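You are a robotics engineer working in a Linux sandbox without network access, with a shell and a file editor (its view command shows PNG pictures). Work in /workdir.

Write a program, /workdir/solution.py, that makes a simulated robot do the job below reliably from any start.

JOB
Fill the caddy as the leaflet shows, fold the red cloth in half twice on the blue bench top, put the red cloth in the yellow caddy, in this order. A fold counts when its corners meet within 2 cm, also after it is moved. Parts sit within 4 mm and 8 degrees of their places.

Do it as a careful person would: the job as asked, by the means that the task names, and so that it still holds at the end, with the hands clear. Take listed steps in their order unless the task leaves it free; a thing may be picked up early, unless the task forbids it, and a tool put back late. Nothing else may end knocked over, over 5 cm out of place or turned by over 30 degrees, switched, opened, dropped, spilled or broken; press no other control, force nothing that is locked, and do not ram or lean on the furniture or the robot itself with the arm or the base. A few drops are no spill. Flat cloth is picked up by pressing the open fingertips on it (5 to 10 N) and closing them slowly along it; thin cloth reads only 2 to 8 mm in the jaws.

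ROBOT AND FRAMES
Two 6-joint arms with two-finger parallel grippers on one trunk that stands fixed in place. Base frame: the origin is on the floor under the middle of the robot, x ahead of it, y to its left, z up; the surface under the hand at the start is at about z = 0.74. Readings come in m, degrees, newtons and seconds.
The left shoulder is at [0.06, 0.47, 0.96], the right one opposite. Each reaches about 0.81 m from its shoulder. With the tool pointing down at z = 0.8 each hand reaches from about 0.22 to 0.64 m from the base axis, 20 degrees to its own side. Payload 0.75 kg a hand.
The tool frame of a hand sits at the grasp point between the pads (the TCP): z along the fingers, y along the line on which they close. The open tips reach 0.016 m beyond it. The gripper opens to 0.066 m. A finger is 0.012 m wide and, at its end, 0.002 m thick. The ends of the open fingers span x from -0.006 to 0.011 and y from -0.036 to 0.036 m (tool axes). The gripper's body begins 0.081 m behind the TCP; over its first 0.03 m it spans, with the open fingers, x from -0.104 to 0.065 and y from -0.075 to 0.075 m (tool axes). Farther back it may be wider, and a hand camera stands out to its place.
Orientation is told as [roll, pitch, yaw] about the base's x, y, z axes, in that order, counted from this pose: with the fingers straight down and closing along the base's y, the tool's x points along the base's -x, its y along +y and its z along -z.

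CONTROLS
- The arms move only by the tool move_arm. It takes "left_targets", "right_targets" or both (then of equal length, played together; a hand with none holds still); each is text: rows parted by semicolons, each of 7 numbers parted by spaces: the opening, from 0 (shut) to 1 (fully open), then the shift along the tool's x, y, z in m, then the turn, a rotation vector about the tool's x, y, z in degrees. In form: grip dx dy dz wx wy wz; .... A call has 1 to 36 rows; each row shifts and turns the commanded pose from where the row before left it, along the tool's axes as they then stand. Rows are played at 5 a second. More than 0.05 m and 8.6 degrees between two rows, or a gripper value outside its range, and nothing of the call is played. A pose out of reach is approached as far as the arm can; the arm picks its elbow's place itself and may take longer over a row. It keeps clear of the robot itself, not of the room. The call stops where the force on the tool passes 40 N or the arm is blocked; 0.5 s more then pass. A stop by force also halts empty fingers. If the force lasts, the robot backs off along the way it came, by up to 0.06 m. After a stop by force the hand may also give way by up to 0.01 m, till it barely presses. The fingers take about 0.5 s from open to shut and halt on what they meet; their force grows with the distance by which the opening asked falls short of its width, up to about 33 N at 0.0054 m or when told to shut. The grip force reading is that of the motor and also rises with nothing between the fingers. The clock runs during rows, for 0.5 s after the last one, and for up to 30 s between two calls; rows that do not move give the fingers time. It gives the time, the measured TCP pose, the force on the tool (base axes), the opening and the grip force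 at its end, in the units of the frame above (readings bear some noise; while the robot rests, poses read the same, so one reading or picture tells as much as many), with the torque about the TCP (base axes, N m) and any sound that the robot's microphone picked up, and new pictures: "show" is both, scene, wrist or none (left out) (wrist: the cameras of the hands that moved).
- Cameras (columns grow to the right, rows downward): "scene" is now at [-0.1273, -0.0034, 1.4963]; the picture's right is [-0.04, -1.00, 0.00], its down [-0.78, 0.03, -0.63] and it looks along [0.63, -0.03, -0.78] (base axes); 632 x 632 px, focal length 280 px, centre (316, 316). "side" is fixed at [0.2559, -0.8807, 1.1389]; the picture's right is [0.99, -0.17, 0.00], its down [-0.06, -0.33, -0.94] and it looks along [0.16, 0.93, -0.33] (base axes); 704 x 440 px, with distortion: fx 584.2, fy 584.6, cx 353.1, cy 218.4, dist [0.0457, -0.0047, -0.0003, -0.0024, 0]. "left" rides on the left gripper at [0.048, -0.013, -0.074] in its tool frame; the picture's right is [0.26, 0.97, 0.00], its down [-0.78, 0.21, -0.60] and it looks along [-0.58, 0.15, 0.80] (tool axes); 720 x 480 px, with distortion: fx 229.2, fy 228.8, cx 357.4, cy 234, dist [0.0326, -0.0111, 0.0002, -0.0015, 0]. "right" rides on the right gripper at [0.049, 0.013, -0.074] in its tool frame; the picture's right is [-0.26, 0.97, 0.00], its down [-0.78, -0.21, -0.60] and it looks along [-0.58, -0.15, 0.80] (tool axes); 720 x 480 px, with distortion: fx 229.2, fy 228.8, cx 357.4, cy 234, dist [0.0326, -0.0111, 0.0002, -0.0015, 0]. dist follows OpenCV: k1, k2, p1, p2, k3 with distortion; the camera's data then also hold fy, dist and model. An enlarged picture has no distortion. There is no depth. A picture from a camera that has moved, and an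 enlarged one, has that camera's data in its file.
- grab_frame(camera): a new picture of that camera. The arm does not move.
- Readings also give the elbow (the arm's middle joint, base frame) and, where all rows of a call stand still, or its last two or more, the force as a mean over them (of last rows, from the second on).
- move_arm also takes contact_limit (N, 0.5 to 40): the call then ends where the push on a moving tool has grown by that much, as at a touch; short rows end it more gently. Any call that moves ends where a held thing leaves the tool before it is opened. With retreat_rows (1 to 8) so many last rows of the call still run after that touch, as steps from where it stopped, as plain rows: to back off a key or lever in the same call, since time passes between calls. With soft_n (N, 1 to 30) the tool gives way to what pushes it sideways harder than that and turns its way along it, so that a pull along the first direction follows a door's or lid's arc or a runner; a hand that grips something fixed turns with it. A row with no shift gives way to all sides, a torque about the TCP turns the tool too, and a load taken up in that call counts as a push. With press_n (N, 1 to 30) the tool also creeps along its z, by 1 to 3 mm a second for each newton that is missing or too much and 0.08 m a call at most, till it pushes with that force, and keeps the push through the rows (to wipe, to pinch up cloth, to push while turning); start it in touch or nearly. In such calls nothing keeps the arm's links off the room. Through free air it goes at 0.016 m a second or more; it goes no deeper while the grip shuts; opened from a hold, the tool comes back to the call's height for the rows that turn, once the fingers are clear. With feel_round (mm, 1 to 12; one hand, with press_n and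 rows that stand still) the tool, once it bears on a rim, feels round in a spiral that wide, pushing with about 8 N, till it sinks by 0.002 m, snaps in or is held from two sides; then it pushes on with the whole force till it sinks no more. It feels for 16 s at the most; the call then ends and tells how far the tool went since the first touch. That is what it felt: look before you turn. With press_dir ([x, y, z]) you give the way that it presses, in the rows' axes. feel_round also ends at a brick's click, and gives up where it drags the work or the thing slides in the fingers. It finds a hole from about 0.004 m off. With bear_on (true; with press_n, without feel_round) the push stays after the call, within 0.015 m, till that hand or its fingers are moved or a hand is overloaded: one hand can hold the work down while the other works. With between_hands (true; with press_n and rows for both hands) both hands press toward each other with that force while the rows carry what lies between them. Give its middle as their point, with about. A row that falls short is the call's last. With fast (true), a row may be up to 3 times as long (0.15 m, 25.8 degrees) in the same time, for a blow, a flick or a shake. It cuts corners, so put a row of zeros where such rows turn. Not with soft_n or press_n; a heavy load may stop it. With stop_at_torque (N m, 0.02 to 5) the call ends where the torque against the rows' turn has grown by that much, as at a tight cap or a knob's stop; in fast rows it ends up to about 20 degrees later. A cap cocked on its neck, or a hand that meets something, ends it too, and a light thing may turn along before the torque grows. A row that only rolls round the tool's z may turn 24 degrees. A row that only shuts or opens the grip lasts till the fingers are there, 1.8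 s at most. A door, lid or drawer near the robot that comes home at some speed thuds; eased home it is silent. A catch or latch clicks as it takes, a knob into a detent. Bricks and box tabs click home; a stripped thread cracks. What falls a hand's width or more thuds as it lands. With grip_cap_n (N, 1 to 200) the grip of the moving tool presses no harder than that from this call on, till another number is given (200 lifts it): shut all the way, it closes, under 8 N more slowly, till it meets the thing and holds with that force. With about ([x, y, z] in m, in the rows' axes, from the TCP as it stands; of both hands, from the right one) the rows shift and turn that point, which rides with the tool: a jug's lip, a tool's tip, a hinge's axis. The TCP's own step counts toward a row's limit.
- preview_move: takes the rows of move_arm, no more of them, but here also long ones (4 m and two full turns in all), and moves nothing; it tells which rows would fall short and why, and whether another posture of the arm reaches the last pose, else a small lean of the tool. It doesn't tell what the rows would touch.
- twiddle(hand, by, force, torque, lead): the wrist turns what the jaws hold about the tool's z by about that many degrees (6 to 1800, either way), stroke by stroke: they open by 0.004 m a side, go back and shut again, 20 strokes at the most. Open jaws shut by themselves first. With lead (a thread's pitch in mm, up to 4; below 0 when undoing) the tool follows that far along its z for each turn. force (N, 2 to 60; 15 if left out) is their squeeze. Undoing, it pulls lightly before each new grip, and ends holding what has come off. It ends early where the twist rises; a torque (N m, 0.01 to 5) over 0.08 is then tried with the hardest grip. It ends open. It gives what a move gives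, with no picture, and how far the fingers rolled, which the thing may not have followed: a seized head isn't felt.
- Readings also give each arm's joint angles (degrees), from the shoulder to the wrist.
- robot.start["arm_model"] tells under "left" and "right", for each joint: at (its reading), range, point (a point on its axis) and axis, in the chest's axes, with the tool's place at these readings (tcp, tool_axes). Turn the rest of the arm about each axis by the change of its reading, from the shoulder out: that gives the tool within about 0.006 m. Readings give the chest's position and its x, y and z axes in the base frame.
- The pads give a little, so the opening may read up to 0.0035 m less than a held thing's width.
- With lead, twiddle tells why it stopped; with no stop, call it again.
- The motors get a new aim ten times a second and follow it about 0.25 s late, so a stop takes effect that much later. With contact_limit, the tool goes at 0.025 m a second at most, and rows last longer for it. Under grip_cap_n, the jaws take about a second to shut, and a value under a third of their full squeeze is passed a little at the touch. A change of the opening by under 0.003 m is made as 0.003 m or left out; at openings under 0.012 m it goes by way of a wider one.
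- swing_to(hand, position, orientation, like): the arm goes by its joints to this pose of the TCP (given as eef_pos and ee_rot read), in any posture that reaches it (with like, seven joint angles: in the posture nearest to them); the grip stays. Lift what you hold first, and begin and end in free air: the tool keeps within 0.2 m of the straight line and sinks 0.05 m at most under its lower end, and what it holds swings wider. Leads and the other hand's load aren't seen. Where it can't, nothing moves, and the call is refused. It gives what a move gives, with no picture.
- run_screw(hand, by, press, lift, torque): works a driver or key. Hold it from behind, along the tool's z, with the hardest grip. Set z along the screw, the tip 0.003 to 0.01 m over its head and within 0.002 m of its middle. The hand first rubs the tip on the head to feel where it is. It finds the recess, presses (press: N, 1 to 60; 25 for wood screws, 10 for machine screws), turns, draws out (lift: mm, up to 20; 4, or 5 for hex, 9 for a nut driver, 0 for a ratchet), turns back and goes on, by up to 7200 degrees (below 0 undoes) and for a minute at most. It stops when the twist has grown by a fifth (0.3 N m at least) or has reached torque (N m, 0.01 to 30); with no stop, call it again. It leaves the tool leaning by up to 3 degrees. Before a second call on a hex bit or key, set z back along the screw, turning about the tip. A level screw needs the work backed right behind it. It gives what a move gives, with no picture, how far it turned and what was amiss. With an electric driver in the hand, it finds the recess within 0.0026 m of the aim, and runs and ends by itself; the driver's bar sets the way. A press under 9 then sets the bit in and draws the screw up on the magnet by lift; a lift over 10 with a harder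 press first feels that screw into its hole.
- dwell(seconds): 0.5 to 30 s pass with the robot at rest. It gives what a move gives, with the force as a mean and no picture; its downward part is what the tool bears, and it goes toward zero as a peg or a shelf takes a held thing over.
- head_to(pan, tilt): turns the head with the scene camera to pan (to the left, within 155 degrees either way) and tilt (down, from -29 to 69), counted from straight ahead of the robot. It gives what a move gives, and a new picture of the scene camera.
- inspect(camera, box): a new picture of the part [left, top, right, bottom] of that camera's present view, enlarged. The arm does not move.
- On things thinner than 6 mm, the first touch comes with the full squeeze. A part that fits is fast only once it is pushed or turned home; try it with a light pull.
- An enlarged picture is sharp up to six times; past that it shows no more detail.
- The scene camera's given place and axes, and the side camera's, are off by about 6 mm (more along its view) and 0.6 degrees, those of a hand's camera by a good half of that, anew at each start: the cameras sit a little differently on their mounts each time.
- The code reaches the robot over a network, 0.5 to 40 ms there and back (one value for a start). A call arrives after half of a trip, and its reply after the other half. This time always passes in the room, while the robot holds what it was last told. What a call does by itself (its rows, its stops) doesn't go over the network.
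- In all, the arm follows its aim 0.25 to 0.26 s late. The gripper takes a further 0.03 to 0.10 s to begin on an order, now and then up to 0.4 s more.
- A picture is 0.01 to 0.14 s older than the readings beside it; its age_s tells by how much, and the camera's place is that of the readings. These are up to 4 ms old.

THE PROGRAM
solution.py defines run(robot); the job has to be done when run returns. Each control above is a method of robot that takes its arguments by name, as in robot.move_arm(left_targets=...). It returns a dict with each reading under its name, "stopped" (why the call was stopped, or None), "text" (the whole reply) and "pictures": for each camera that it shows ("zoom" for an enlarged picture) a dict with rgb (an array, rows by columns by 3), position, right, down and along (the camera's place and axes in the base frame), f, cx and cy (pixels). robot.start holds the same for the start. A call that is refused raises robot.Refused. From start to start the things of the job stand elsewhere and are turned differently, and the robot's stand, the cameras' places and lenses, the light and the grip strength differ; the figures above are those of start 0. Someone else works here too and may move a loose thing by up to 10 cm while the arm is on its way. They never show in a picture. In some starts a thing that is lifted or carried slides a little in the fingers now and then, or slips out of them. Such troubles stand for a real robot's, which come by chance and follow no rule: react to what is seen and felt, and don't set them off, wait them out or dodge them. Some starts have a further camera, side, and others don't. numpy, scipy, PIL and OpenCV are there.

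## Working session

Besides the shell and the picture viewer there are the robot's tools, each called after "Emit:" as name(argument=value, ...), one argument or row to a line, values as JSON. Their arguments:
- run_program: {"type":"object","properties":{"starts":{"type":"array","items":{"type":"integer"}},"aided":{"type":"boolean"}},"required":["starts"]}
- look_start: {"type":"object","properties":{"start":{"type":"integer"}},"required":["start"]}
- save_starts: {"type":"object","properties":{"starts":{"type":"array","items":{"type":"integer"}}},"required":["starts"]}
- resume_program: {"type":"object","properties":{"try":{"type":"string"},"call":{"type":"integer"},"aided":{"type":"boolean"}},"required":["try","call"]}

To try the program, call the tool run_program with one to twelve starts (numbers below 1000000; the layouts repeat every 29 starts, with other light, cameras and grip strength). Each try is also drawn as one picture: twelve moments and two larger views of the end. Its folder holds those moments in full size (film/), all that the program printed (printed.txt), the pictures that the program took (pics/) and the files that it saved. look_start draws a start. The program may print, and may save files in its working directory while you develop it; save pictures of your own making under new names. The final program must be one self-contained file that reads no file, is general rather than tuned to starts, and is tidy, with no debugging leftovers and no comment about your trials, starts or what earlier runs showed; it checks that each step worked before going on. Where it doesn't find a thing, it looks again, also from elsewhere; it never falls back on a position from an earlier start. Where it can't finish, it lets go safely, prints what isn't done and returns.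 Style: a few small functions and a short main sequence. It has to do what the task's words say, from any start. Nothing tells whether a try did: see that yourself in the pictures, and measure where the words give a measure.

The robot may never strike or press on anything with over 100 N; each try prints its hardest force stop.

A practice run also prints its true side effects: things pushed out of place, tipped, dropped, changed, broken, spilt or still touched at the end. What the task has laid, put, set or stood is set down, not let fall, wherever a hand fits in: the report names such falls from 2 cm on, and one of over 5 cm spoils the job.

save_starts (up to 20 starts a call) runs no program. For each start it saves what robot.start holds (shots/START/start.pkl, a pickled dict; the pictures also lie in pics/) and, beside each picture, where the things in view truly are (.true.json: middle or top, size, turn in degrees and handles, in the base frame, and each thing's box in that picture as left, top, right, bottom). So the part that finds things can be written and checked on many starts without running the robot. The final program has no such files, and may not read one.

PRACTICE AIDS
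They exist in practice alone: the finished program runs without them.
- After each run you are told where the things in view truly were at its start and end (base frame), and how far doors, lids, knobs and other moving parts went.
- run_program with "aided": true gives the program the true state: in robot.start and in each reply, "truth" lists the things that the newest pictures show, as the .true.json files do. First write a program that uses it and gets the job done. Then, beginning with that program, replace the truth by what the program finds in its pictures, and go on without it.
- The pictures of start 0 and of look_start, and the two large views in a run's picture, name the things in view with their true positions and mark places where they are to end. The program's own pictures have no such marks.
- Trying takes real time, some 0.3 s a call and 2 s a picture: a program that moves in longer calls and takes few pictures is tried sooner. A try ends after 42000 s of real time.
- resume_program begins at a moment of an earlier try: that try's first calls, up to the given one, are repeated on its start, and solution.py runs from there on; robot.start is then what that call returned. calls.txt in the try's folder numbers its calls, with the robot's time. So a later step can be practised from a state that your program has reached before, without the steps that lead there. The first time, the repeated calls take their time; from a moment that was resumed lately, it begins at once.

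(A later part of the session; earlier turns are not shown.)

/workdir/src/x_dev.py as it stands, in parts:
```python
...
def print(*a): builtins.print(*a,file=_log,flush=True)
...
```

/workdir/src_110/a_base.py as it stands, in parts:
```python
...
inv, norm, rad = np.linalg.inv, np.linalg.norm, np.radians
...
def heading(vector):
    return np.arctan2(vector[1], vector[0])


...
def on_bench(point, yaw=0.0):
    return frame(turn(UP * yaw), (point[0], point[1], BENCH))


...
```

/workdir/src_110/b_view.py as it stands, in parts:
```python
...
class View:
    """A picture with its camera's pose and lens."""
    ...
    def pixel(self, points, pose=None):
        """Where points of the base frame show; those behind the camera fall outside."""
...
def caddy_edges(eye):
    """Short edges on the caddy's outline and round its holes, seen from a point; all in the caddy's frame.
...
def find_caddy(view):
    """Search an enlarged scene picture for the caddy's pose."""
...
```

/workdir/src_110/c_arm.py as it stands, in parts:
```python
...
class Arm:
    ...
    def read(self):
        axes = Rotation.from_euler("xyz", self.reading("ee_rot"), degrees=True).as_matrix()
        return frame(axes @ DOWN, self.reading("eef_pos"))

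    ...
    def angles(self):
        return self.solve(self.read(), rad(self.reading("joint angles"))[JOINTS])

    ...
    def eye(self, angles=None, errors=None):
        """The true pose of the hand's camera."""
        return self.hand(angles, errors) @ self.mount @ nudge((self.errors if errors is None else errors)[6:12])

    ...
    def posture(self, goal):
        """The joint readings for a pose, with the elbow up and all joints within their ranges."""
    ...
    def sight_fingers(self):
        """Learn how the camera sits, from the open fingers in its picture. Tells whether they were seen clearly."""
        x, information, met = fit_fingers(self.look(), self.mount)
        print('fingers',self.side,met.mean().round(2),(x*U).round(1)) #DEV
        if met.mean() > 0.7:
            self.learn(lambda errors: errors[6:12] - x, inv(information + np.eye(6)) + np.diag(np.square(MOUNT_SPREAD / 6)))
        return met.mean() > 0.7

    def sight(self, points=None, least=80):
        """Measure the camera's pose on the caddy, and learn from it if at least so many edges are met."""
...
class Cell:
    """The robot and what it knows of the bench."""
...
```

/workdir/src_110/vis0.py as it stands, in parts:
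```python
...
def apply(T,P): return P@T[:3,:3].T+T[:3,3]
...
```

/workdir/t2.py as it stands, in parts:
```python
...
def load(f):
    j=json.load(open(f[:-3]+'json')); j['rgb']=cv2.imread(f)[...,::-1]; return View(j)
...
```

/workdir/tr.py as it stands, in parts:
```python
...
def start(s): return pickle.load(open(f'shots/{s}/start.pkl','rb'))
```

```bash
cd /workdir && cat src/d_fill.py src/e_haul.py src/j4.py
```

```text
# ---------------------------------------------------------------- filling the caddy

CARRY = 0.135                       # how far a part is lifted to pass over the others


def corners_round(part, pose, margin):
    reach = part.radius + margin
    return apply(pose, list(itertools.product((-reach, reach), (-reach, reach), (-0.01, part.height + 0.005))))


def seat(caddy, part):
    """A part's pose in its hole."""
    return caddy @ frame(origin=(*HOLES[part.name][:2], FLOOR))


def grasp(part, foot, yaw, tilt):
    return tool_pose(foot + UP * part.grip, yaw, tilt)


def work_area(cell):
    y = cell.caddy[1, 3]
    return np.array(list(itertools.product((0.2, 0.7), (y - 0.36, y + 0.5), (BENCH, BENCH + 0.12))))


def overview(cell):
    """A scene picture of the work area; if the caddy has been moved, it is found anew."""
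    cell.clear()
    if abs(cell.reply["head pan, tilt"][0]) > 5:
        cell.turn_head(0)
    view, corners = cell.scene(work_area(cell)), caddy_corners(cell.caddy)
    eye, _, met = fit_caddy(view, cell.caddy, (0.003, 0.005))
    keep('over',view,cell.right,PARTS[0],T=dict(TRUTH),G=getattr(cell,'G',None)) #DEV
    print('over',met.sum(),np.abs(view.pixel(corners, eye) - view.pixel(corners)).max().round(1)) #DEV
    if met.sum() < 80 or np.abs(view.pixel(corners, eye) - view.pixel(corners)).max() > 3:
        survey(cell)
        view = cell.scene(work_area(cell))
    return view


def lookouts(cell, view):
    """Pictures to search in, each with its camera: the scene's, then the hands' from above."""
    yield view, cell.scene
    for arm, y in ((cell.right, cell.caddy[1, 3]), (cell.left, cell.caddy[1, 3] + 0.35)):
        point = np.array([0.3, np.clip(y, arm.shoulder[1] - 0.4, arm.shoulder[1] + 0.4), 1.1])
        arm.swing(tool_pose(point, 0, rad(15)))
        yield arm.look(work_area(cell)), arm.look
        arm.park()


def seated(cell, part):
    """Whether a part's cap shows where it belongs, to one of the cameras."""
    goal = seat(cell.caddy, part)
    for _, camera in lookouts(cell, None):
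        view = camera(corners_round(part, goal, 0.03))
        cover = coverage(view, colours(view) == part.cap, goal[None, :3, 3],
                         np.linspace(part.cap_foot + 0.003, part.height, 5), np.linspace(-0.6, 0.6, 5) * part.cap_radius)
        print('seated',part.name,cover,err(cell,part,goal)) #DEV
        if cover[0] > 0.18:
            return True
    return False


def locate(cell, view, part):
    """The pose of a standing part. In its stand a pen may lean; it is then taken as upright under its top."""
    for view, camera in lookouts(cell, view):
        for guess in find_part(view, part):
            close = camera(corners_round(part, guess, 0.03))
            for lean in (0.003, 0.06):
                pose, share = fit_part(close, part, guess, (0.012, 0.012, 0.003, lean, lean))
                keep('cand',close,cell.right,part,fit=pose,G=getattr(cell,'G',None)) #DEV
                print('cand',part.name,lean,round(share,2),pose[:3,3],pose[:2,2]) #DEV
                if share > 0.47:
                    return frame(origin=apply(pose, UP * part.height) - UP * part.height)
    raise Trouble(f"the {part.name} isn't seen standing anywhere")


def awkwardness(arm, part, foot, yaw, tilt):
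    """How awkward it is to hold a standing part in this way; inf if the arm can't."""
    pose = grasp(part, foot, yaw, tilt)
    swerve, stretch = np.arccos(np.cos(yaw - arm.bearing(foot))), arm.stretch(shifted(pose, UP * 0.04))
    bend = arm.bend(pose @ frame(origin=(0, 0, -0.055)))
    if swerve > rad(160) - 2 * tilt * (tilt > rad(20)) or not 0.2 + 0.25 * np.sin(tilt) < stretch <= STRETCH or bend < 0.12:
        return np.inf
    to_eye = unit(((pose @ arm.mount)[:3, 3] - foot)[:2])
    ways = [(seat(arm.cell.caddy, other)[:3, 3] - foot)[:2] for other in PARTS[:PARTS.index(part)]]
    hidden = any(norm(way) < 0.055 and unit(way) @ to_eye > 0.7 for way in ways)
    strain = 10 * max(0, stretch - 0.555) + 2 * max(0, 0.35 - bend)
    return tilt + swerve * (0.05 + tilt) + strain + hidden


def plan(arm, part, start, goal, tilts):
    """The least awkward way to move a part between two points: (awkwardness, tilt, yaw to take, yaw to set down)."""
    yaws, ways = rad(np.arange(0, 360, 10)), []
    for tilt in rad(tilts):
        costs = np.array([[awkwardness(arm, part, foot, yaw, tilt) for yaw in yaws] for foot in (start, goal)])
        ways.append((costs.min(1).sum(), tilt, *yaws[costs.argmin(1)]))
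    return min(ways)


def free_spots(cell, view):
    """Points of the bench and of the caddy's bay with nothing near them."""
    tones = colours(view)
    bench = np.array(list(itertools.product(np.arange(0.28, 0.56, 0.02), np.arange(-0.7, 0.3, 0.02), [BENCH])))
    bay = apply(cell.caddy, list(itertools.product((-0.09, -0.06, -0.03), (-0.08, -0.04, 0, 0.04, 0.08), [FLOOR])))
    round_them = [along(angle) * reach for angle in rad(np.arange(0, 360, 20)) for reach in (0.01, 0.022, 0.034)]
    return np.concatenate([spots[sample(np.float32(tones == colour), view.pixel(spots[:, None] + round_them)).min(1) > 0.5]
                           for spots, colour in ((bench, "bench"), (bay, "yellow"))])


def choose_move(cell, spots, part, foot):
    """Arm, goal and way: into the hole if that can be done, else to a better place on the bench."""
    goal = seat(cell.caddy, part)
    for arm in (cell.right, cell.left):
        way = plan(arm, part, foot, goal[:3, 3], range(0, 31, 5))
        if way[0] < np.inf and (arm is cell.right or arm.stretch(grasp(part, goal[:3, 3], way[3], way[1])) < 0.56):
            return arm, goal, way
    top = UP * (part.grip + 0.04)
    arm = min(cell.arms, key=lambda arm: arm.least_tilt(foot + top) + (arm is cell.left) * 0.1)

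    def by_way_of(spot):
        """The lean that the move to a spot needs, and how awkward it is to set down there and to take up again."""
        tilt, again = max(arm.least_tilt(at + top) for at in (foot, spot)), cell.right.least_tilt(spot + top)
        if tilt + again == np.inf:
            return np.inf, tilt
        return (min(awkwardness(arm, part, spot, arm.bearing(spot) + swerve, tilt) for swerve in (-0.5, 0, 0.5))
                + 2 * awkwardness(cell.right, part, spot, cell.right.bearing(spot), again)
                + 0.2 * norm(spot - foot) + 5 * max(0, 0.33 - spot[0])), tilt

    costs, tilts = np.reshape([by_way_of(spot) for spot in spots], (-1, 2)).T
    for i in np.argsort(costs)[:np.isfinite(costs).sum()]:
        way = plan(arm, part, foot, spots[i], np.degrees(tilts[i]) + np.arange(0, 7, 2))
        if way[0] < np.inf:
            return arm, frame(origin=spots[i]), way
    raise Trouble(f"no arm can move the {part.name}")


def take(arm, part, pose, yaw, tilt):
    """Grip a standing part by its cap and lift it."""
    hover = grasp(part, pose[:3, 3], yaw, tilt) @ frame(origin=(0, 0, -0.055))
    arm.swing(arm.raised(hover, 0.06))
    arm.grip = 2 * part.cap_radius / 0.066 + 0.33
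    arm.move(hover)
    view = arm.look(corners_round(part, pose, 0.025))
    seen, share = fit_near(view, part, pose)
    keep('take',view,arm,part,fit=seen,guess=pose) #DEV
    print('take',part.name,arm.side,round(share,2),(gap(pose,seen)*U).round(1)) #DEV
    if share < 0.45:
        raise Trouble(f"the {part.name} is no longer there")
    goal = grasp(part, seen[:3, 3] + (seen[:3, 2] - UP) * part.grip, yaw, tilt) @ frame(origin=(-0.0015, 0, 0))
    arm.move(goal @ frame(origin=(0, 0, -0.012)), step=0.02)
    arm.settle(goal, 0.0025, 3)
    arm.jaws(*np.arange(arm.grip - 0.07, (2 * part.cap_radius - 0.002) / 0.066, -0.055), 0, 0, grip_cap_n=25)
    say(arm,'shut',goal) #DEV
    if not 2 * part.cap_radius - 0.005 < arm.reading("finger_gap") < 2 * part.radius + 0.004:
        raise Trouble(f"the fingers missed the {part.name}")
    hand = arm.hand()
    arm.held = inv(hand) @ frame(pose[:3, :3], seen[:3, 3])
    arm.move(shifted(hand, UP * 0.034), arm.raised(hand, CARRY), step=0.015)


def sight_held(arm, part, sightings, points=()):
    """Measure how the part lies in the fingers, in a picture that also holds the points.
    Reflections and edges behind it can mislead, so the sighting nearest to the others counts."""
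    hand = arm.hand()
    view = arm.look([*corners_round(part, hand @ arm.held, 0.02), *points])
    pose, share = fit_part(view, part, hand @ arm.held, (0.004, 0.004, 0.004, 0.03, 0.03))
    slid, more = fit_part(view, part, hand @ arm.held, (0.008, 0.008, 0.02, 0.25, 0.25))
    print('held',TRUTH.get(N[part.name],{}).get('tilt'),round(share,2),round(more,2),(twist(inv(hand@arm.held)@pose)*U).round(1),(twist(inv(hand@arm.held)@slid)*U).round(1),'foot',(apply(inv(hand),pose[:3,3])*1e3).round(1),'cap',(apply(inv(hand)@pose,UP*part.grip)*1e3).round(1)) #DEV
    keep('held',view,arm,part,fit=pose,guess=hand@arm.held) #DEV
    if max(share, more) < 0.45:
        raise Trouble(f"the {part.name} isn't seen in the fingers")
    if more > share + 0.12:
        sightings.clear()
        pose = slid
    sightings.insert(0, inv(hand) @ pose)
    arm.held = min(sightings, key=lambda held: sum(norm((held - other)[:3, 3]) for other in sightings))
    return view


def sight_hole(arm, part, goal, sightings):
    """Look at the held part over the caddy. Gives its seat as the arm would go to it, if enough of the caddy shows."""
    caddy = arm.cell.caddy
    view = sight_held(arm, part, sightings, corners_round(part, seat(caddy, part), 0.04)[::2] + UP * RIM)
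    eye, _, met = fit_caddy(view, caddy)
    print('hole',met.sum(),(gap(view.pose,eye)*U).round(1),((seat(view.pose @ inv(eye) @ caddy, part)-goal)[:3,3]*1e3).round(1)) #DEV
    return seat(view.pose @ inv(eye) @ caddy, part) if met.sum() >= 20 else goal


def upright(arm, goal, yaw):
    """The tool's pose, at about that yaw, that stands the held part on the goal."""
    pose = goal @ inv(arm.held)
    return goal @ frame(turn(UP * (yaw + np.pi / 2 - heading(pose[:, 1])))) @ inv(arm.held)


def lower(arm, goal, mouth):
    """Lower the held part's foot to the goal, or till it meets something; it is brought dead on line
    at the height of the hole's mouth. Gives the height that is left."""
    lagging, foot = 0, (arm.hand() @ arm.held)[:3, 3]
    for _ in range(40):
        miss, height = goal[:3, 3] - foot, foot[2] - goal[2, 3]
        if height < 0.001 or lagging > 0.0045:
            break
        inside = height < mouth - 0.005
        off_line = 0 < height - mouth < 0.005 and norm(miss[:2]) > 0.0006 and lagging < 0.002
        drop = min(height, 0.005) if inside else 0 if off_line else 0.002
        due = foot + arm.creep(arm.held[:3, 3], np.r_[miss[:2] * (0 if inside else 0.8), -drop])
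        foot = (arm.hand() @ arm.held)[:3, 3]
        lagging = max(0, 0.9 * lagging + foot[2] - due[2])
        print('  low',((foot-goal[:3,3])*1e3).round(1),drop,round(lagging*1e3,1),arm.reading('force')) #DEV
    return foot[2] - goal[2, 3]


def let_go(arm, room):
    """Open by so much and withdraw."""
    arm.jaws(*np.minimum((np.r_[0.003, 0.007, room] + arm.reading("finger_gap")) / 0.066, 1))
    arm.held, hand = None, arm.hand()
    arm.move(arm.raised(hand, 0.035), arm.raised(hand, 0.09), step=0.015)


def feel_in(arm, goal):
    """Feel round for the hole with a part that bears on its rim. Gives the height that is left."""
    arm.cell.call("move_arm", **{f"{arm.side}_targets": "0 0 0 0 0 0 0; 0 0 0 0 0 0 0"},
                  press_n=5, feel_round=4, press_dir=(-arm.hand()[2, :3]).tolist())
    arm.aim, arm.stopped = arm.read(), True
    return (arm.hand() @ arm.held - goal)[2, 3]


def insert(arm, part, yaw):
    """Put the held part into its hole."""
    goal, mouth = seat(arm.cell.caddy, part), RIM - FLOOR
    arm.carry(arm.raised(upright(arm, goal, yaw), CARRY))
    for attempt in range(4):
        sightings = [arm.held]
        for height in (0.055, 0.035 - 0.004 * attempt, 0.012):
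            arm.move(arm.raised(upright(arm, goal, yaw), mouth + height), step=0.015)
            goal = sight_hole(arm, part, goal, sightings)
        left = lower(arm, goal, mouth)
        print('left',part.name,round(left*1e3,1)) #DEV
        if left > 0.012:
            left = feel_in(arm, goal)
            print('felt-in',part.name,round(left*1e3,1)) #DEV
        if left < 0.012:
            return let_go(arm, 0.011)
        arm.move(arm.raised(arm.hand(), 0.03), step=0.01)
    raise Trouble(f"the {part.name} doesn't go into its hole")


def stand(arm, part, goal, yaw):
    """Stand the held part on the bench."""
    arm.carry(arm.raised(upright(arm, goal, yaw), CARRY))
    sightings = [arm.held]
    for height in (0.06, 0.03):
        arm.move(arm.raised(upright(arm, goal, yaw), height), step=0.015)
        with contextlib.suppress(Trouble):
            sight_held(arm, part, sightings)
    arm.move(shifted(upright(arm, goal, yaw), UP * 0.014), step=0.015)
    lower(arm, frame(origin=(*(arm.hand() @ arm.held)[:2, 3], goal[2, 3] - 0.02)), -1)
    if TRUTH: arm.cell.scene(corners_round(part,goal,.03)); print('stood',part.name,err(arm.cell,part,goal)) #DEV
    let_go(arm, 0.028)


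def recover(arm, part, spots):
    """After a mishap: stand what the hand still holds on a free spot, and withdraw."""
    with contextlib.suppress(Trouble):
        if arm.held is not None and arm.reading("finger_gap") > 0.008:
            hand = arm.hand()
            arm.move(arm.raised(hand, 0.034), arm.raised(hand, 0.08), step=0.015)
            for spot in sorted(spots, key=lambda spot: norm(spot - hand[:3, 3])):
                if arm.reaches(shifted(upright(arm, frame(origin=spot), arm.bearing(spot)), UP * 0.04)):
                    return stand(arm, part, frame(origin=spot), arm.bearing(spot))
    if arm.held is not None and arm.reading("finger_gap") > 0.008:
        raise Trouble(f"the {part.name} can't be put down")
    let_go(arm, 0.015)


def stow(cell, part):
    """Bring a part into its hole, by way of the bench where no one grip reaches both places."""
    view = overview(cell)
    for _ in range(7):
        spots, pose = free_spots(cell, view), locate(cell, view, part)
        print('loc',part.name,pose[:3,3],err(cell,part,pose)) #DEV
        arm, goal, (_, tilt, yaw, end_yaw) = choose_move(cell, spots, part, pose[:3, 3])
        print('plan',arm.side,goal[:3,3],np.degrees([tilt,yaw,end_yaw]).round()) #DEV
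        direct = np.allclose(goal, seat(cell.caddy, part))
        try:
            take(arm, part, pose, yaw, tilt)
            insert(arm, part, end_yaw) if direct else stand(arm, part, goal, end_yaw)
        except Trouble as trouble:
            print(f"{trouble}; trying again")
            recover(arm, part, spots)
            direct = False
        view = overview(cell)
        if direct and seated(cell, part):
            return
        cell.clear()
    raise Trouble(f"the {part.name} isn't in its hole")


def fill(cell):
    for part in PARTS:
        stow(cell, part)


# ---------------------------------------------------------------- sliding the caddy

BERTH = on_bench((0.4, -0.16))      # where the left hand reaches the caddy's bay, clear of the parts
PIVOT = frame(origin=(0.06, 0, 0))  # the filled caddy turns most readily about this point
WALL_GRIPS = np.array([             # in the caddy's frame; none leans over the parts
    tip_pose((x, y, 0.013 + 0.008 * np.sin(tilt)), yaw, tilt)
    for xs, ys, yaws, tilts in [([-0.128], (-0.08, 0, 0.06), (90, -90), (0, 15, 30)),
                                ((-0.085, -0.04), (-0.122, 0.122), [0], (0, 15, 30)),
                                ([-0.04], (-0.122, 0.122), [180], [0]), ([-0.08], (-0.122, 0.122), [180], (0, 15))]
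    for x, y, yaw, tilt in itertools.product(xs, ys, rad(yaws), rad(tilts))])


def find_clutter(cell):
    """Points of the bench that something other than the filled caddy covers."""
    view = overview(cell)
    covered = np.float32(colours(view) != "bench")
    own = [caddy_corners(cell.caddy, 0.008), *(corners_round(part, seat(cell.caddy, part), 0.005) for part in PARTS)]
    for points in own:
        cv2.fillConvexPoly(covered, cv2.convexHull(view.pixel(points).astype(np.int32)), 0)
    points = np.array(list(itertools.product(np.arange(0.18, 0.76, 0.01), np.arange(-0.8, 0.3, 0.01), [BENCH])))
    return points[sample(cv2.blur(covered, (5, 5)), view.pixel(points)[None])[0] > 0.6]


def routes(start, goal):
    """Ways for the caddy, as poses a short step apart: its pivot goes by a third place, and it turns on the way."""
    (first, last), yaw = ((pose @ PIVOT)[:2, 3] for pose in (start, goal)), heading(start[:, 0])
    spin = heading((inv(start) @ goal)[:, 0])
    places = [first, last, *itertools.product((0.42, 0.46, 0.5), (min(first[1], last[1]) - 0.04, (first[1] + last[1]) / 2))]
    spins = [spin] if abs(spin) < rad(140) else [spin, spin - 2 * np.pi * np.sign(spin)]
    for spin, via, share in itertools.product(spins, places, (0, 0.5, 1)):
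        stops, steps = np.array([[*first, yaw], [*via, yaw + spin * share], [*last, yaw + spin]]), []
        for a, b in itertools.pairwise(stops):
            steps += list(np.linspace(a, b, int(np.ceil(norm((b - a) / [0.02, 0.02, rad(7)]))), endpoint=False))
        yield np.array([on_bench(step, step[2]) @ inv(PIVOT) for step in steps + [stops[-1]]])


def grip_costs(arm, route):
    """For each step of a route and each wall grip: how hard it wrings the fingers; inf where the arm can't follow."""
    hands = route[:, None] @ WALL_GRIPS
    points, wrists = hands[..., :3, 3], hands[..., :3, 3] - WRIST * hands[..., :3, 2]
    stretch, outward = norm(wrists - arm.shoulder, axis=-1), unit((wrists - arm.shoulder)[..., :2])
    lean, spin = ((hands[..., :2, 2] * outward).sum(-1), np.cross(hands[..., :3, 1], UP)[..., :2])
    fine = ((0.22 + 0.5 * lean < stretch) & (stretch < 0.575) & ((spin * outward).sum(-1) > np.cos(rad(150)))
            & (np.minimum(points, (points + wrists) / 2)[..., 0] > 0.29))
    weights = apply_each(route, np.array([[[0.04, 0, 0]]]))[0, :, 0]
    shifts, turns = np.diff(weights, axis=0), np.diff(np.unwrap([heading(pose[:, 0]) for pose in route]))
    lengths = np.hypot(norm(shifts, axis=1), 0.1 * turns)[:, None]
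    torques = 0.1 ** 2 * turns[:, None] + np.cross(weights[1:, None] - points[1:], shifts[:, None])[..., 2]
    return np.where(fine[1:] & fine[:-1], lengths * (1 + np.abs(lean[1:]) + (torques / lengths / 0.08) ** 4), np.inf)


def plan_haul(arm, route, clutter):
    """The cost of a route with its best grips, the first of these, and the part of the route that it serves."""
    totals, lasts = np.zeros(len(WALL_GRIPS)), np.zeros(len(WALL_GRIPS), int)
    for costs in grip_costs(arm, route)[::-1]:
        change = totals > totals.min() + 0.5
        totals, lasts = costs + np.where(change, totals.min() + 0.5, totals), np.where(change, 1, lasts + 1)
    swept = (np.abs(apply_each(inv(route), clutter[None])[0, ..., :2]) < 0.145).all(-1).any(0)
    return totals.min() + 0.05 * swept.sum(), WALL_GRIPS[totals.argmin()], route[:lasts[totals.argmin()] + 1]


def haul(cell, goal, within):
    """Slide the caddy by its wall, till its corners are within about that distance of their places in a pose."""
    arm, clutter = cell.right, find_clutter(cell)
    for slack in np.linspace(0, 0.014, 8):
        if norm(gap(cell.caddy, goal) * np.repeat([1, 0.11], 3)) < within + slack:
            return
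        cost, grip, route = min((plan_haul(arm, route, clutter) for route in routes(cell.caddy, goal)), key=lambda plan: plan[0])
        print('haul',round(cost,2),len(route),grip[:3,3],np.degrees([heading(grip[:,1])-np.pi/2,np.arccos(-grip[2,2])]).round(),route[-1][:2,3],round(np.degrees(heading(route[-1][:,0])))) #DEV
        if cost == np.inf:
            break
        try:
            slide_by_wall(arm, route @ grip)
        except Trouble as trouble:
            print(f"{trouble}; trying again")
        arm.jaws(0.2, 0.3)
        arm.move(arm.raised(arm.hand(), 0.04), arm.raised(arm.hand(), 0.15), step=0.02)
        survey(cell)
        caddy_truth(cell,route[-1]) #DEV
    raise Trouble("the caddy doesn't slide to its place")


def slide_by_wall(arm, hands):
    """Pinch the caddy's wall with the first of these poses and go slowly through the others, bearing some weight.
    The caddy lags in its turn, which wrings the fingers apart; the hand makes up for that at the end."""
    arm.swing(arm.raised(hands[0], 0.16))
    arm.jaws(0.3)
    arm.sight(least=40)
    arm.move(arm.raised(hands[0], 0.04))
    arm.settle(arm.raised(hands[0], 0.025), 0.003)
    arm.move(hands[0], step=0.008)
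    arm.jaws(0.22, 0.16, 0.1, 0, 0, grip_cap_n=200)
    say(arm,'wall',hands[0]) #DEV
    wall = arm.reading("finger_gap")
    if not 0.002 < wall < 0.009:
        raise Trouble("the fingers missed the caddy's wall")
    arm.move(*(shifted(blend(a, b, share), UP * 0.004) for a, b in itertools.pairwise(hands) for share in (1 / 3, 2 / 3, 1)))
    say(arm,'hauled',hands[-1]) #DEV
    lag = np.sign(gap(arm.hand(), hands[-1])[5]) * min((arm.reading("finger_gap") - wall) / 0.014, rad(15))
    if abs(lag) > rad(3):
        arm.move(*(arm.eased(leaned(shifted(hands[-1], UP * 0.004), UP * lag * share)) for share in np.linspace(0.2, 1, 5)))
        say(arm,f'led {np.degrees(lag):.0f}',hands[-1]) #DEV


# corner grip trials
def fill(cell): pass
def put_away(cell):
    rng=np.random.default_rng(int(abs(cell.robot.start['pictures']['scene']['position'][0])*1e6))
    turn_cloth(cell); b=Brink(cell,CORNER_GRIP); arm=cell.left; k0=int(rng.integers(2))
    for rep in range(10):
        if rep==5: b.grip=b.grip._replace(overhang=.043)
        cloth,corner=b.slide_out(); kind='AB'[(rep+k0)%2]
        E=on_bench((corner[0,3],b.y)); row=[]
        def note(pic=True):
            if pic: cell.scene(apply(corner,[[-.05,.05,-.04],[.1,-.1,0],[-.05,-.1,.06],[.1,.05,0]]))
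            return apply(inv(E),own(cell))
        c0=note(False)
        inset,outward=rng.uniform(.02,.04),corner[:3,:3]@b.grip.outward; tipy=rng.uniform(.008,.019)
        shut=corner@frame(b.axes,(inset,b.y+tipy-corner[1,3],0))@inv(TIP); room=max(0,.015-tipy)
        def opened(back,height,opening):
            off=np.clip(-0.006-height/2,0,.008) if kind=='A' else room*np.clip((-.02-height)/.008,0,1)
            return shifted(shut,outward*back+UP*height+EY*off+shut[:3,1]*np.sign(shut[2,1])*opening/2)
        arm.errors,under=b.errors,.015-.066*abs(shut[2,1])
        align(arm,shut,cloth,apply(corner,(.03,-b.grip.overhang-.025,.002)),-corner[:3,0])
        arm.move(arm.eased(opened(1,.03,.066)),arm.eased(opened(1,under,.066)),step=.02)
        try:
            arm.move(opened(0,under,.066),step=.015); arm.settle(opened(0,under,.066),.002,2)
            stages=np.linspace((under,.066),(.002,.016),9)[1:]
            cell.play({arm:list(zip(arm.aims([opened(0,*s) for s in stages]),stages[:,1]/.066))})
            clench(cell,[arm]); c=note(); g=arm.reading('finger_gap'); tip=apply(inv(E),arm.tip())
            print('G',kind,mm([corner[1,3]-b.y,inset,tipy]),mm(tip),mm(c0[[1,2,3,0]]),mm(c[[1,2,3,0]]),[spread(c0),spread(c)],round(g*1e4),mm(b.y))
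        except Trouble as t: print('G',kind,'caught',mm([corner[1,3]-b.y,inset,tipy]))
        arm.grip=1; arm.move(opened(0,under,.066),*(arm.eased(opened(1,h,.066)) for h in (under,.03)),step=.015)
    raise KeyError('END')
```

```bash
cd /workdir && cat ed.py | head -30; cat lg2.sh; ls runs/112_start43 runs/112_start43/pics | head -60; head -40 runs/112_start43/log.txt | cut -c1-200; cat t50.py
```

```text
def sub(f,a,b,n=1):
    f=f'/workdir/src/{f}.py'; s=open(f).read(); assert s.count(a)>=1,(f,a); open(f,'w').write(s.replace(a,b,n))
def cut(f,a,b,new):
    f=f'/workdir/src/{f}.py'; s=open(f).read(); i=s.index(a); j=s.index(b,i+1) if b else len(s); open(f,'w').write(s[:i]+new+s[j:])
#!/bin/bash
# lg2.sh run_dir [from-regex] [width]
sed -n "/${2:-.}/,\$p" /workdir/runs/$1/log.txt | grep -vE "^calib|^over|^sight|^  seen|^slid|^felt|^  low|^cand|^ +[~^]+$|^F edge|^FIRM" | sed 's/array//; s/  */ /g; s/, /,/g; s/\],\[/ /g; s/[][]//g' | uniq | cut -c1-${3:-150}
runs/112_start43:
calls.txt
fill.pkl
film
film.png
fold1.pkl
log.txt
pics
pinch.pkl
printed.txt
solution.py

runs/112_start43/pics:
000_left.json
000_left.png
000_right.json
000_right.png
000_scene.json
000_scene.png
000_side.json
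000_side.png
003_scene.json
003_scene.png
004_zoom.json
004_zoom.png
008_left.json
008_left.png
009_left.json
009_left.png
011_zoom.json
011_zoom.png
013_zoom.json
013_zoom.png
015_zoom.json
015_zoom.png
020_right.json
020_right.png
021_right.json
021_right.png
023_zoom.json
023_zoom.png
026_zoom.json
026_zoom.png
028_zoom.json
028_zoom.png
031_scene.json
031_scene.png
032_zoom.json
032_zoom.png
033_scene.json
033_scene.png
034_zoom.json
034_zoom.png
037_left.json
037_left.png
041_right.json
041_right.png
060_zoom.json
060_zoom.png
066_zoom.json
fingers left 1.0 [-3.8 -1.  -2.8  0.2 -0.1  0. ]
calib left 185 [ 7.6 21.9 -7.6 -1.7 -0.4 -1.5]
calib left 116 [ 1.3 -1.2 -5.2 -0.4  0.6 -0.2]
calib left 153 [-9.6 -5.6 14.4  0.9 -0.1  1.2]
calib left 250 [  4.7 -21.9  -3.9   1.3  -0.3  -0.1]
fingers right 0.97 [-0.2  1.3  1.1  0.1  0.1 -0.1]
calib right 278 [ 8.9 -4.9  0.3  1.2  1.2 -0.3]
calib right 271 [ 0.  -2.1  1.7 -0.   0.1 -0.4]
calib right 289 [ 0.3  2.3 -0.9  0.2 -0.1  0.6]
calib right 309 [ 1.1 -1.5 -0.3  0.2 -0.  -0.2]
SAVE fill 28.4
C see 29.6 [247, 345, 1] rel [[-16, -383, 1], [282, -404, 0], [298, -23, 0]] S 493 pairs 299 299 0.743 1.0 
  seen [[2, 2], [1, 5], [1, 5], [0, 3]] box-own [0, 2] [-2, 5] size [298, 380] -2
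C see 30.7 [247, 345, 1] rel [[-16, -383, 1], [282, -404, 0], [298, -23, 0]] S 493 pairs 299 299 0.743 1.0 
  seen [[2, 2], [1, 5], [1, 5], [0, 2]] box-own [0, 2] [-2, 5] size [298, 380] -2
sight left 79 153 [-11.1  -2.8  -2.9  -0.2   0.3   0.1] True
sight right 108 153 [ 0.2  4.6 -1.8 -0.1  0.2 -0.1] True
felt [-0. -1.] [-7, 3, -5] [5.6, -2.2, 10.5]
felt [-0. -1.] [-2, 1, -2] [4.0, -1.7, 15.8]
felt [-0. -1.] [-1, -2, 1] [6.8, 10.5, 19.1]
STOP 56.4 stopped in row 10 (left hand): the held thing left the tool; the commanded pose is now the [([0.3844, 0.3127, 0.7598], [-2.9, 0.4, 3.7])]
Q | t6 2 [19, 27] =9 g24 | t6 1 [20, 21] =2 g20
drawn [17, 15]
L hang left [-8, 13, -136] [17, 3, -127] right [-5, -7, -131] [16, -18, -127] pairs 28 24 bend [0.53, 0.65]
L down left [118, 21, -7] [117, 10, -5] right [125, 3, -8] [126, -7, -7] pairs 11 10 bend [0.24, 0.7]
C see 77.7 [463, 394, 1] rel [[9, -382, 0], [9, -392, 1], [-1, -12, 2]] S 392 pairs 12 10 0.759 0.53 
  seen [[4, 6], [9, 3], [2, 5], [0, 2]] box-own [-142, -11] [-141, -10] size [141, 381] 2
SAVE fold1 78.5
C see 79.5 [463, 394, 1] rel [[9, -382, 0], [9, -392, 1], [-1, -12, 2]] S 392 pairs 12 10 0.759 0.53 
  seen [[4, 6], [9, 3], [2, 5], [0, 2]] box-own [-142, -11] [-141, -10] size [141, 381] 2
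brink 0.6259
felt [-0. -1.] [-1, 1, -5] [-3.2, -3.8, 8.4]
felt [-0. -1.] [1, 3, 0] [-1.8, -3.6, 10.0]
STOP 94.2 stopped in row 1 (left hand): the force on the tool passed its limit at 52 N (the readings [([0.3904, 0.6307, 0.7541], [-6.0, -4.5, 0.9])]
stopped in row 1 (left hand): the force on the tool passed its limit at 52 N (the readings are from after the stop); the commanded pose is now the measured one; trying again
C see 105.3 [463, 394, 1] rel [[9, -382, 0], [9, -392, 1], [-1, -12, 2]] S 392 pairs 12 10 0.759 0.53 
  seen [[4, 6], [9, 3], [2, 5], [0, 2]] box-own [-142, -11] [-141, -10] size [141, 381] 2
brink 0.6259
felt [-0. -1.] [0, 0, 0] [-6.1, -8.2, 16.5]
STOP 115.2 stopped in row 1 (left hand): the force on the tool passed its limit at 49 N (the readings [([0.39, 0.6311, 0.7536], [-1.5, 0.0, 5.6])]
import sys,pickle,types
src=''.join(open(f'/workdir/src/{n}.py').read() for n in 'a_base b_view b_item c_arm d_fill e_haul f_fold'.split())
exec(src)
np.set_printoptions(precision=3,suppress=True,linewidth=170)
def unpack(d):
    v=View.__new__(View); v.rgb=cv2.imdecode(d['rgb'],1).astype(np.float32); v.pose=v.told=d['pose']; v.focal=d['focal']; v.centre=d['centre']; v.dist=d['dist']; return v
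def loads(f):
    f=open(f,'rb')
    while True:
        try: yield pickle.load(f)
        except EOFError: return
if __name__=='__main__':
  for s in sys.argv[1:]:
    for d in loads(f'runs/{s}/pinch.pkl'):
        c=Cloth(unpack(d['before'])); print(s,c.corners[:,:2].tolist())
        for near,far,side in ((0,3,1),(1,2,-1)):
            outward,farward=c.leftward*side,unit(c.corners[far]-c.corners[near])
            p=c.corners[[near,far]].mean(0)-outward*.036
            print(side,(c.rim(p,farward)-p)@farward,(c.rim(p,-farward)-p)@farward)
        cv2.imwrite('v/a.png',c.view.rgb[...,::-1])
```

```bash
cd /workdir && cat src/x_dev.py src/x_dev2.py src/x_resume.py mk.sh | cut -c1-220
```

```text
import pickle
np.set_printoptions(precision=3,suppress=True,linewidth=170)
TRUTH={}
import builtins
_log=open('log.txt','w')
def print(*a): builtins.print(*a,file=_log,flush=True)
_call=Cell.call
def _note(r):
    for t in r.get('truth') or []: TRUTH[t['name']+('T' if 'top' in t else '')]=t
def _spy(self,control,**a):
    r=_call(self,control,**a); _note(r)
    if r.get('stopped'): print('STOP',r['time_s'],r['stopped'][:90],[(r[s+'_eef_pos'],r[s+'_force']) for s in ('left','right') if s+' hand' in r['stopped']])
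    extra=[l for l in r['text'].split('\n') if not l.startswith(('left_','right_','time_s','chest','head pan','truth','left joints','right joints','stopped','stops so')) and l.strip()]
    if extra and control in ('move_arm','swing_to'): print('TEXT',r.get('time_s'),' | '.join(extra)[:260])
    return r
Cell.call=_spy
U=np.repeat([1e3,57.3],3)
LAYS=np.array([[0.455, -0.2, 0.384, 0.258], [0.51, -0.227, 0.398, 0.266], [0.509, -0.284, 0.399, 0.239], [0.534, -0.249, 0.385, 0.236], [0.44, -0.045, 0.404, 0.432], [0.511, -0.257, 0.401, 0.272], [0.56, -0.494, 0.455, 0
def layout():
    return int(np.argmin(norm(LAYS-[*TRUTH['yellow caddy']['centre'][:2],*TRUTH['red cloth']['centre'][:2]],axis=1)))
def say(arm,tag='',goal=None):
    H=arm.hand()
    print(tag,arm.side[0],'t',arm.cell.reply['time_s'],H[:3,3],'' if goal is None else (gap(goal,H)*U).round(1),'F',arm.reading('force'),'gap',arm.reading('finger_gap'),arm.reading('gripper_force'))
def to_scene(cell):
    t=TRUTH['yellow caddy']; return cell.caddy@inv(frame(turn(UP*rad(t['yaw'])),(*t['centre'][:2],BENCH)))
def cloth_old(cell,tag='',pic=True):
    if not hasattr(cell,'cbox'):
        m=np.array(TRUTH['red cloth']['centre']); cell.cbox=m+np.array([[-.2,.25,0],[.2,-.25,0],[.2,.25,.12],[-.2,-.25,0]])
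    if pic: cell.scene(cell.cbox)
    t=TRUTH['red cloth']; c=apply(cell.G,t['own_corners'])
    print(tag,'cloth',(c-[0,0,.74]).__mul__(1000).round().astype(int).tolist(),t['top_z'],t.get('lies_open')); return c

def guarded(f):
    def run(robot):
        try: f(robot)
        except Exception:
            import traceback; print(traceback.format_exc()[-700:])
    return run
N={'purple':'purple capped bottle','blue':'blue capped bottle','green':'green capped bottle','red':'red capped bottle','spirit':'small spirit bottle','thermometer':'thermometer case','marker':'black labelling marker'}
D=[]
def keep(tag,v,arm,part,**more):
    D.append(dict(tag=tag,k=part.name,rgb=cv2.imencode('.png',v.rgb.astype(np.uint8))[1],pose=v.pose,focal=v.focal,centre=v.centre,dist=v.dist,hand=arm.hand(),truth=dict(TRUTH.get(N[part.name],{})),caddy=arm.cell.caddy,*
    pickle.dump(D[-1],open('d.pkl','ab'))
def err(cell,part,pose):
    t=TRUTH.get(N[part.name])
    if not t: return ''
    return ((apply(pose,UP*part.height/2)-apply(cell.G,t['centre']))*1e3).round(1),round((np.degrees(heading(pose[:,0])-heading(cell.G[:,0]))-t['yaw']+90+180)%360-180),t['tilt']
def again(robot):
    """pop the next queued experiment and rebuild the cell of its try"""
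    import os,types
    jobs=eval(open('/workdir/queue.txt').read())
    here=np.array(robot.start['left_joint angles']); t=robot.start['time_s']
    for i,(name,kw) in enumerate(jobs):
        if not any(abs(float(l.split()[1])-t)<.11 and 'swing_to' in l for l in open(f'/workdir/runs/{name}/calls.txt') if l[0].isdigit()): continue
        try: os.close(os.open(f'/workdir/q/{i}',os.O_CREAT|os.O_EXCL)); break
        except FileExistsError: pass
    print('JOB',i,name,kw)
    s=pickle.load(open(f"/workdir/runs/{kw.pop('state',name)}/{kw.pop('file','state')}.pkl","rb"))
    first=s.get('start') or pickle.load(open(f"/workdir/shots/{name.split('start')[1]}/start.pkl",'rb'))
    cell=Cell(types.SimpleNamespace(start=first)); cell.robot,cell.reply,cell.first,cell.more=robot,robot.start,first,s.get('more',{}); _note(first)
    cell.caddy,cell.G,cell.scene_error=s['caddy'],s['G'],s['se']
    for a,e in zip(cell.arms,s['errors']): a.errors,a.doubt,a.aim,a.leaning=e; a.grip=.45
    cell.lenses['scene']=View(cell.call('head_to',pan=s.get('pan',0),tilt=50)['pictures']['scene'])
    return cell,kw
V=dict(off=.0035,tilt=6,most=41,skip=0,tab=.024,gx=.06,hz=.003,hn=4,ex=.008,ey=.002)
def own(cell): return apply(cell.G, TRUTH['red cloth']['own_corners'])
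def spread(c): return int(round(1e3*max(norm(a-b) for a in c for b in c)))
def mm(x): return (np.array(x)*1e3).round().astype(int).tolist()
def cloth_truth(cell,tag,seen=None,pic=False,F=None):
    if not TRUTH: return
    if pic:
        m=apply(cell.G,TRUTH['red cloth']['centre']); t=cell.left.tip(); m=(m+t)/2 if t[2]<1.06 else m; m[2]=.8; cell.scene(m+np.array([[-.15,.25,-.06],[.15,-.25,0],[.15,.2,.14],[-.15,-.25,-.06]]))
    c=own(cell); t=TRUTH['red cloth']
    print('C',tag,cell.reply['time_s'],mm(c[0]-[0,0,BENCH]),'rel',mm(c[1:]-c[0]),'S',spread(c),'pairs',spread(c[[0,3]]),spread(c[[1,2]]),t['top_z'],t['lies_open'],
      '' if F is None else ('inF',mm(apply(inv(F),c)[:,:2].mean(0)),mm(apply(inv(F),apply(cell.G,t['corners']))[:,:2])))
    if seen is not None: print('  seen',mm((seen.corners-apply(cell.G,t['corners'])[[np.argmin(norm(apply(cell.G,t['corners'])-k,axis=1)) for k in seen.corners]])[:,:2]),'box-own',mm((seen.corner(0)-c[0])[:2]),mm((seen.c
def intool(arm):
    if TRUTH: print('  tool',mm(apply(inv(arm.hand()@TIP),own(arm.cell))),arm.reading('finger_gap'),arm.reading('gripper_force'))
def caddy_truth(cell,pose):
    if not TRUTH: return
    t=TRUTH['yellow caddyT']; T=cell.G@frame(turn(UP*rad(t['yaw'])),(*t['top'][:2],BENCH))@frame(origin=(.028,0,0))
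    print('caddy',T[:2,3],t['yaw'],'off plan',(gap(pose,T)*U).round()[[0,1,5]],'seen',(gap(T,cell.caddy)*U).round()[[0,1,5]],[np.r_[e[0],e[2]].round().astype(int).tolist() for p in PARTS for e in [err(cell,p,seat(T,p))] 
def begin(robot,arms=(0,1)):
    cell=Cell(robot); _note(robot.start); k=layout(); survey(cell); cell.G=to_scene(cell)
    for i in arms: calibrate(cell.arms[i]); cell.arms[i].park()
    return cell,k
def save(cell,name='state'):
    if not TRUTH: return
    cell.clear(); cell.left.swing(tool_pose((0.27,0.62,1.085),rad(35))); print('SAVE',name,cell.reply['time_s']); pickle.dump(dict(start=getattr(cell,'first',cell.robot.start),more=getattr(cell,'more',{}),errors=[(a.erro
def start_no(robot):
    import glob
    for f in glob.glob('/workdir/shots/*/start.pkl'):
        s=pickle.load(open(f,'rb'))
        if s['left_joint angles']==robot.start['left_joint angles'] and np.allclose(s['pictures']['scene']['position'],robot.start['pictures']['scene']['position'],atol=1e-5): return int(f.split('/')[-2])
    return -1
def inF(cell,tag,F,pic=False):
    if not TRUTH: return
    if pic: cell.scene(apply(F,[[-.18,.03,0],[.05,-.42,0],[.05,.03,.2],[-.18,-.42,0]]))
    c=apply(inv(F),own(cell)); print('F',tag,mm(c[[0,3,1,2]]),'d',mm((c[[0,3]].mean(0)-c[[1,2]].mean(0))[:2]),'S',spread(c),cell.left.reading('finger_gap'))
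def ab(cell,poses):
    if not TRUTH: return
    cell.view=cell.scene(box_round(cell.cloth.outline,.04)); c=own(cell); out=[]
    for arm,n,f in ((cell.left,0,3),(cell.right,1,2)):
        u=unit(c[f]-c[n]); t=arm.tip(); out.append(np.array([(t-c[n])@u,(c[f]-t)@u]))
    return np.array(out)
def pack(v): return dict(rgb=cv2.imencode('.png',v.rgb.astype(np.uint8))[1],pose=v.pose,focal=v.focal,centre=v.centre,dist=v.dist)
def pinch_note(cell,poses,A):
    if not TRUTH: return
    C=ab(cell,poses)
    print('Q',*[f"| t{np.degrees(np.arccos(-poses[a][2,2])):.0f} {mm(A[i,0]-A[i,1])} {mm(A[i]-C[i])} ={mm(C[i,0]-C[i,1])} g{a.reading('finger_gap')*1e4:.0f}" for i,a in enumerate(poses)])
    pickle.dump(dict(before=pack(cell.cloth.view),after=pack(cell.view),tips=[a.tip() for a in poses],own=own(cell),A=A,C=C,gaps=[a.reading('finger_gap') for a in poses]),open('pinch.pkl','ab'))
def lnote(cell,tag):
    if not TRUTH: return
    cell.scene([[.28,-.03,.74],[.6,-.03,.74],[.55,.25,.92],[.28,.25,.74]]); c=own(cell); l,r=cell.left.tip(),cell.right.tip()
    print('L',tag,'left',mm(c[0]-l),mm(c[3]-l),'right',mm(c[1]-r),mm(c[2]-r),'pairs',spread(c[[0,3]]),spread(c[[1,2]]),'bend',[round(float(a.bend(a.hand())),2) for a in cell.arms])
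_run=run
def run(robot):
    if robot.start['time_s']<1: return _run(robot)
    cell,kw=again(robot)
    for a in cell.arms: a.grip=1
    V.update(kw.get('V',{}))
    try: exec(kw['do'])
    except Exception:
        import traceback; print(traceback.format_exc()[-600:])
#!/bin/bash
cd /workdir; cat src/a_base.py src/b_view.py src/b_item.py src/c_arm.py $(for f in "$@"; do echo src/$f.py; done) > solution.py; python3 -m py_compile solution.py; date
```

```bash
cd /workdir && head -20 runs/112_start43/calls.txt | cut -c1-260; cat runs/112_start43/pics/011_zoom.json | cut -c1-600; ls shots | tr '\n' ' '; cat k1.py | head -40
```

```text
1 2.7 s swing_to
2 4.6 s swing_to
3 5.7 s head_to
4 5.7 s inspect
5 8.6 s move_arm
6 11.2 s swing_to
7 11.2 s grab_frame
8 11.4 s grab_frame
9 12.8 s swing_to
10 12.8 s inspect
11 14.2 s swing_to
12 14.2 s inspect
13 16.1 s swing_to
14 16.1 s inspect
15 18.8 s swing_to
16 19.5 s move_arm
17 21.4 s swing_to
18 21.4 s grab_frame
19 21.5 s grab_frame
20 22.9 s swing_to
{"position": [0.3504, -0.0204, 1.0053], "right": [0.1507, 0.8693, -0.4707], "down": [0.7439, 0.214, 0.6332], "along": [0.6512, -0.4456, -0.6144], "f": 450.1, "cx": 550.3, "cy": 454.1, "age_s": 0.081}
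0 1 10 11 12 13 14 15 16 17 18 19 2 20 21 22 23 24 25 26 27 28 29 3 30 31 32 33 34 35 36 37 38 39 4 5 6 7 8 9 import pickle,types,os
os.chdir('/tmp')
exec(''.join(open(f'/workdir/src/{n}.py').read() for n in 'a_base b_view b_item c_arm d_fill e_haul'.split()))
np.set_printoptions(precision=3,suppress=True,linewidth=170)
cell=Cell(types.SimpleNamespace(start=pickle.load(open('/workdir/shots/23/start.pkl','rb'))))
L,R=cell.arms
def post(a,P):
    try: return np.degrees(a.posture(P)).round().astype(int).tolist(),round(a.stretch(P),2)
    except Trouble as t: return str(t)[:22],round(a.stretch(P),2)
```

Emit:
save_starts(
  starts=[43],
)

```text
shots/43: start.pkl, pics/000_scene.true.json, pics/000_right.true.json, pics/000_left.true.json, pics/000_side.true.json
```

```bash
cd /workdir && grep -h "^calib" runs/1[01]*_start*/log.txt | wc -l; for d in runs/110_start* runs/112_start* runs/109_start* runs/108_start*; do [ -f $d/log.txt ] && echo $d $(grep -m4 "^calib left" $d/log.txt | sed 's/calib left//; s/[][]//g' | awk '{printf "%d:%.0f ", $1, sqrt($2*$2+$3*$3+$4*$4)}') '|' $(grep -m4 "^calib right" $d/log.txt | sed 's/calib right//; s/[][]//g' | awk '{printf "%d:%.0f ", $1, sqrt($2*$2+$3*$3+$4*$4)}'); done
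```

```text
1053
runs/110_start0 190:16 130:3 249:9 263:12 | 277:10 310:3 300:1 312:2
runs/110_start1 171:11 292:10 289:3 229:4 | 285:13 316:4 274:2 303:3
runs/110_start10 211:9 123:4 281:14 234:9 | 279:5 298:2 292:1 297:1
runs/110_start11 256:13 304:7 312:3 300:3 | 244:11 306:11 186:4 257:2
runs/110_start19 168:7 290:7 289:2 218:3 | 279:4 320:2 264:1 323:1
runs/110_start20 194:10 298:2 290:4 250:5 | 306:10 314:3 282:2 285:2
runs/110_start26 221:7 255:2 258:2 275:3 | 265:7 268:2 214:2 297:1
runs/110_start28 151:6 264:2 284:5 215:2 | 287:11 318:4 262:2 318:1
runs/110_start3 272:10 293:7 316:3 304:2 | 242:6 310:10 188:2 245:2
runs/110_start6 228:5 215:7 300:6 308:4 | 255:13 272:8 231:2 251:5
runs/110_start8 235:8 270:3 283:2 264:1 | 282:7 306:3 280:1 274:1
runs/110_start9 159:9 301:8 318:3 227:1 | 303:18 319:2 272:2 319:2
runs/112_start12 248:19 270:9 288:5 269:1 | 251:6 306:2 228:1 276:1
runs/112_start14 211:14 191:11 216:4 267:2 | 293:16 262:3 290:1 310:3
runs/112_start15 212:5 274:4 282:2 281:3 | 214:3 226:1 220:1 180:2
runs/112_start16 192:9 251:8 275:6 271:2 | 302:7 297:2 282:0 298:2
runs/112_start19 169:4 291:8 294:1 220:3 | 270:4 318:2 265:1 319:1
runs/112_start21 230:1 287:5 296:4 277:2 | 267:17 312:1 171:1 272:2
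runs/112_start22 186:5 283:3 297:2 229:1 | 307:12 315:2 312:2 304:1
runs/112_start23 198:19 255:12 276:5 267:2 | 242:14 274:3 178:3 286:2
runs/112_start28 147:6 263:2 284:4 222:2 | 280:11 317:4 263:2 313:1
runs/112_start43 185:24 116:5 153:18 250:23 | 278:10 271:3 289:2 309:2
runs/112_start44 217:10 253:5 270:3 267:4 | 237:11 241:3 242:1 188:8
runs/112_start6 232:6 212:8 296:6 308:4 | 253:13 263:8 228:2 249:5
runs/109_start21 |
runs/108_start28 |
```

```bash
cd /workdir && cat > cal.py <<'E'
# replay the left calibration of a try offline and draw the fits
import sys,json,glob,pickle,types
exec(open('/workdir/t50.py').read().split("if __name__")[0])
U=np.repeat([1e3,57.3],3)
def pic(f):
    d=json.load(open(f[:-4]+'.json')); d['rgb']=cv2.imread(f)[...,::-1]; return d
def draw(v,caddy,eye,met,eye0):
    im=np.ascontiguousarray(v.rgb[...,::-1]).astype(np.uint8)
    e=apply(caddy,caddy_edges(apply(inv(caddy),eye0[:3,3]))[0]).mean(0)
    for p in v.pixel(e,eye0): cv2.circle(im,tuple(map(int,p)),1,(255,0,0),-1)
    for p,m in zip(v.pixel(e,eye),met): cv2.circle(im,tuple(map(int,p)),2,(0,160,0) if m else (0,0,255),-1)
    return im
if __name__=='__main__':
    run=sys.argv[1]; n=int(run.split('start')[1])
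    cell=Cell(types.SimpleNamespace(start=pickle.load(open(f'/workdir/shots/{n}/start.pkl','rb'))))
    fs=sorted(glob.glob(f'/workdir/runs/{run}/pics/0[0-2]*.png')); fs=[f for f in fs if '000_' not in f]
    seen=find_caddy(View(pic(fs[1]))); cell.caddy=on_bench(seen[:3,3],heading(seen[:,0]))
    a=cell.left; ims=[]
    def setto(v):
        H=v.told@inv(a.mount); e=a.errors; a.errors=np.zeros(16); q=a.posture(H); a.errors=e; a.angles=lambda q=q:q
    v=View(pic(fs[2])); setto(v); a.look=lambda p=None:v; a.sight_fingers()
    fit0=fit_caddy
    def fit_caddy(view,caddy,*r):
        out=fit0(view,caddy,*r); ims.append(draw(view,caddy,out[0],out[2],view.pose)); print('   sd',(np.sqrt(np.diag(inv(out[1]+np.eye(6))))*U).round(1)); return out
    for f in fs[3:7]:
        v=View(pic(f)); setto(v); v.pose=a.eye(); a.sight(); print('   ',np.degrees(a.angles()).round(),'err',np.degrees(a.errors[:6]).round(1),(a.errors[6:12]*U).round(1),(a.errors[12:15]*1e3).round(1),np.degrees(a.errors[15]).round(1))
    ims=[cv2.resize(i,(800,int(800*i.shape[0]/i.shape[1]))) for i in ims]
    cv2.imwrite('/workdir/v/a.png',np.vstack([np.hstack(ims[:2]),np.hstack(ims[2:4])]))
E
python3 cal.py 112_start43
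```

```text
fingers left 1.0 [-3.8 -1.  -2.8  0.2 -0.1  0. ]
   sd [3.7 4.2 1.5 0.4 0.4 0.3]
calib left 181 [-1.1 -9.  -2.4  0.5 -1.  -0.1]
    [63. 32. 53. -0. 74.  0.] err [ 0.5  0.2  0.1 -3.7  1.2 -3.9] [-3.8 -1.2 -2.7  0.1 -0.   0. ] [ -1.5 -12.3   0.3] -0.5
   sd [0.6 1.2 0.3 0.2 0.1 0.1]
calib left 196 [ 9.4  3.3  0.8 -0.2  0.2 -0.8]
    [53. 42. 51. 16. 61. 26.] err [ 0.3  0.4 -0.5 -3.   1.7 -4.9] [-3.8 -1.1 -2.5  0.1 -0.   0. ] [ 3.8 -9.9 -0.2] -0.3
   sd [0.6 0.8 0.4 0.1 0.1 0.1]
calib left 246 [ 1.9  1.8 -1.2 -0.5  0.6  0.3]
    [ 74.  44.  48. -13.  63. -12.] err [ 0.3  0.6 -1.1 -2.7  2.2 -4.6] [-3.9 -1.6 -2.5 -0.1 -0.   0. ] [ 7.2 -7.9 -1.6] -0.4
   sd [0.7 1.  0.5 0.1 0.1 0.1]
calib left 250 [ 1.3 -0.5 -1.3  0.1 -0.3 -0.4]
    [ 63.   8. 103.   1.  36.   7.] err [ 0.5  0.7 -1.3 -3.   2.4 -4.4] [-3.6 -1.6 -2.5 -0.1 -0.1 -0. ] [ 8.5 -7.2 -2.2] -0.5Traceback (most recent call last):
  File "/workdir/cal.py", line 28, in <module>
    cv2.imwrite('/workdir/v/a.png',np.vstack([np.hstack(ims[:2]),np.hstack(ims[2:4])]))
                                              ~~~~~~~~~^^^^^^^^^
    return _nx.concatenate(arrs, 1, dtype=dtype, casting=casting)
           ~~~~~~~~~~~~~~~^^^^^^^^^^^^^^^^^^^^^^^^^^^^^^^^^^^^^^^
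ValueError: all the input array dimensions except for the concatenation axis must match exactly, but along dimension 0, the array at index 0 has size 533 and the array at index 1 has size 535
```

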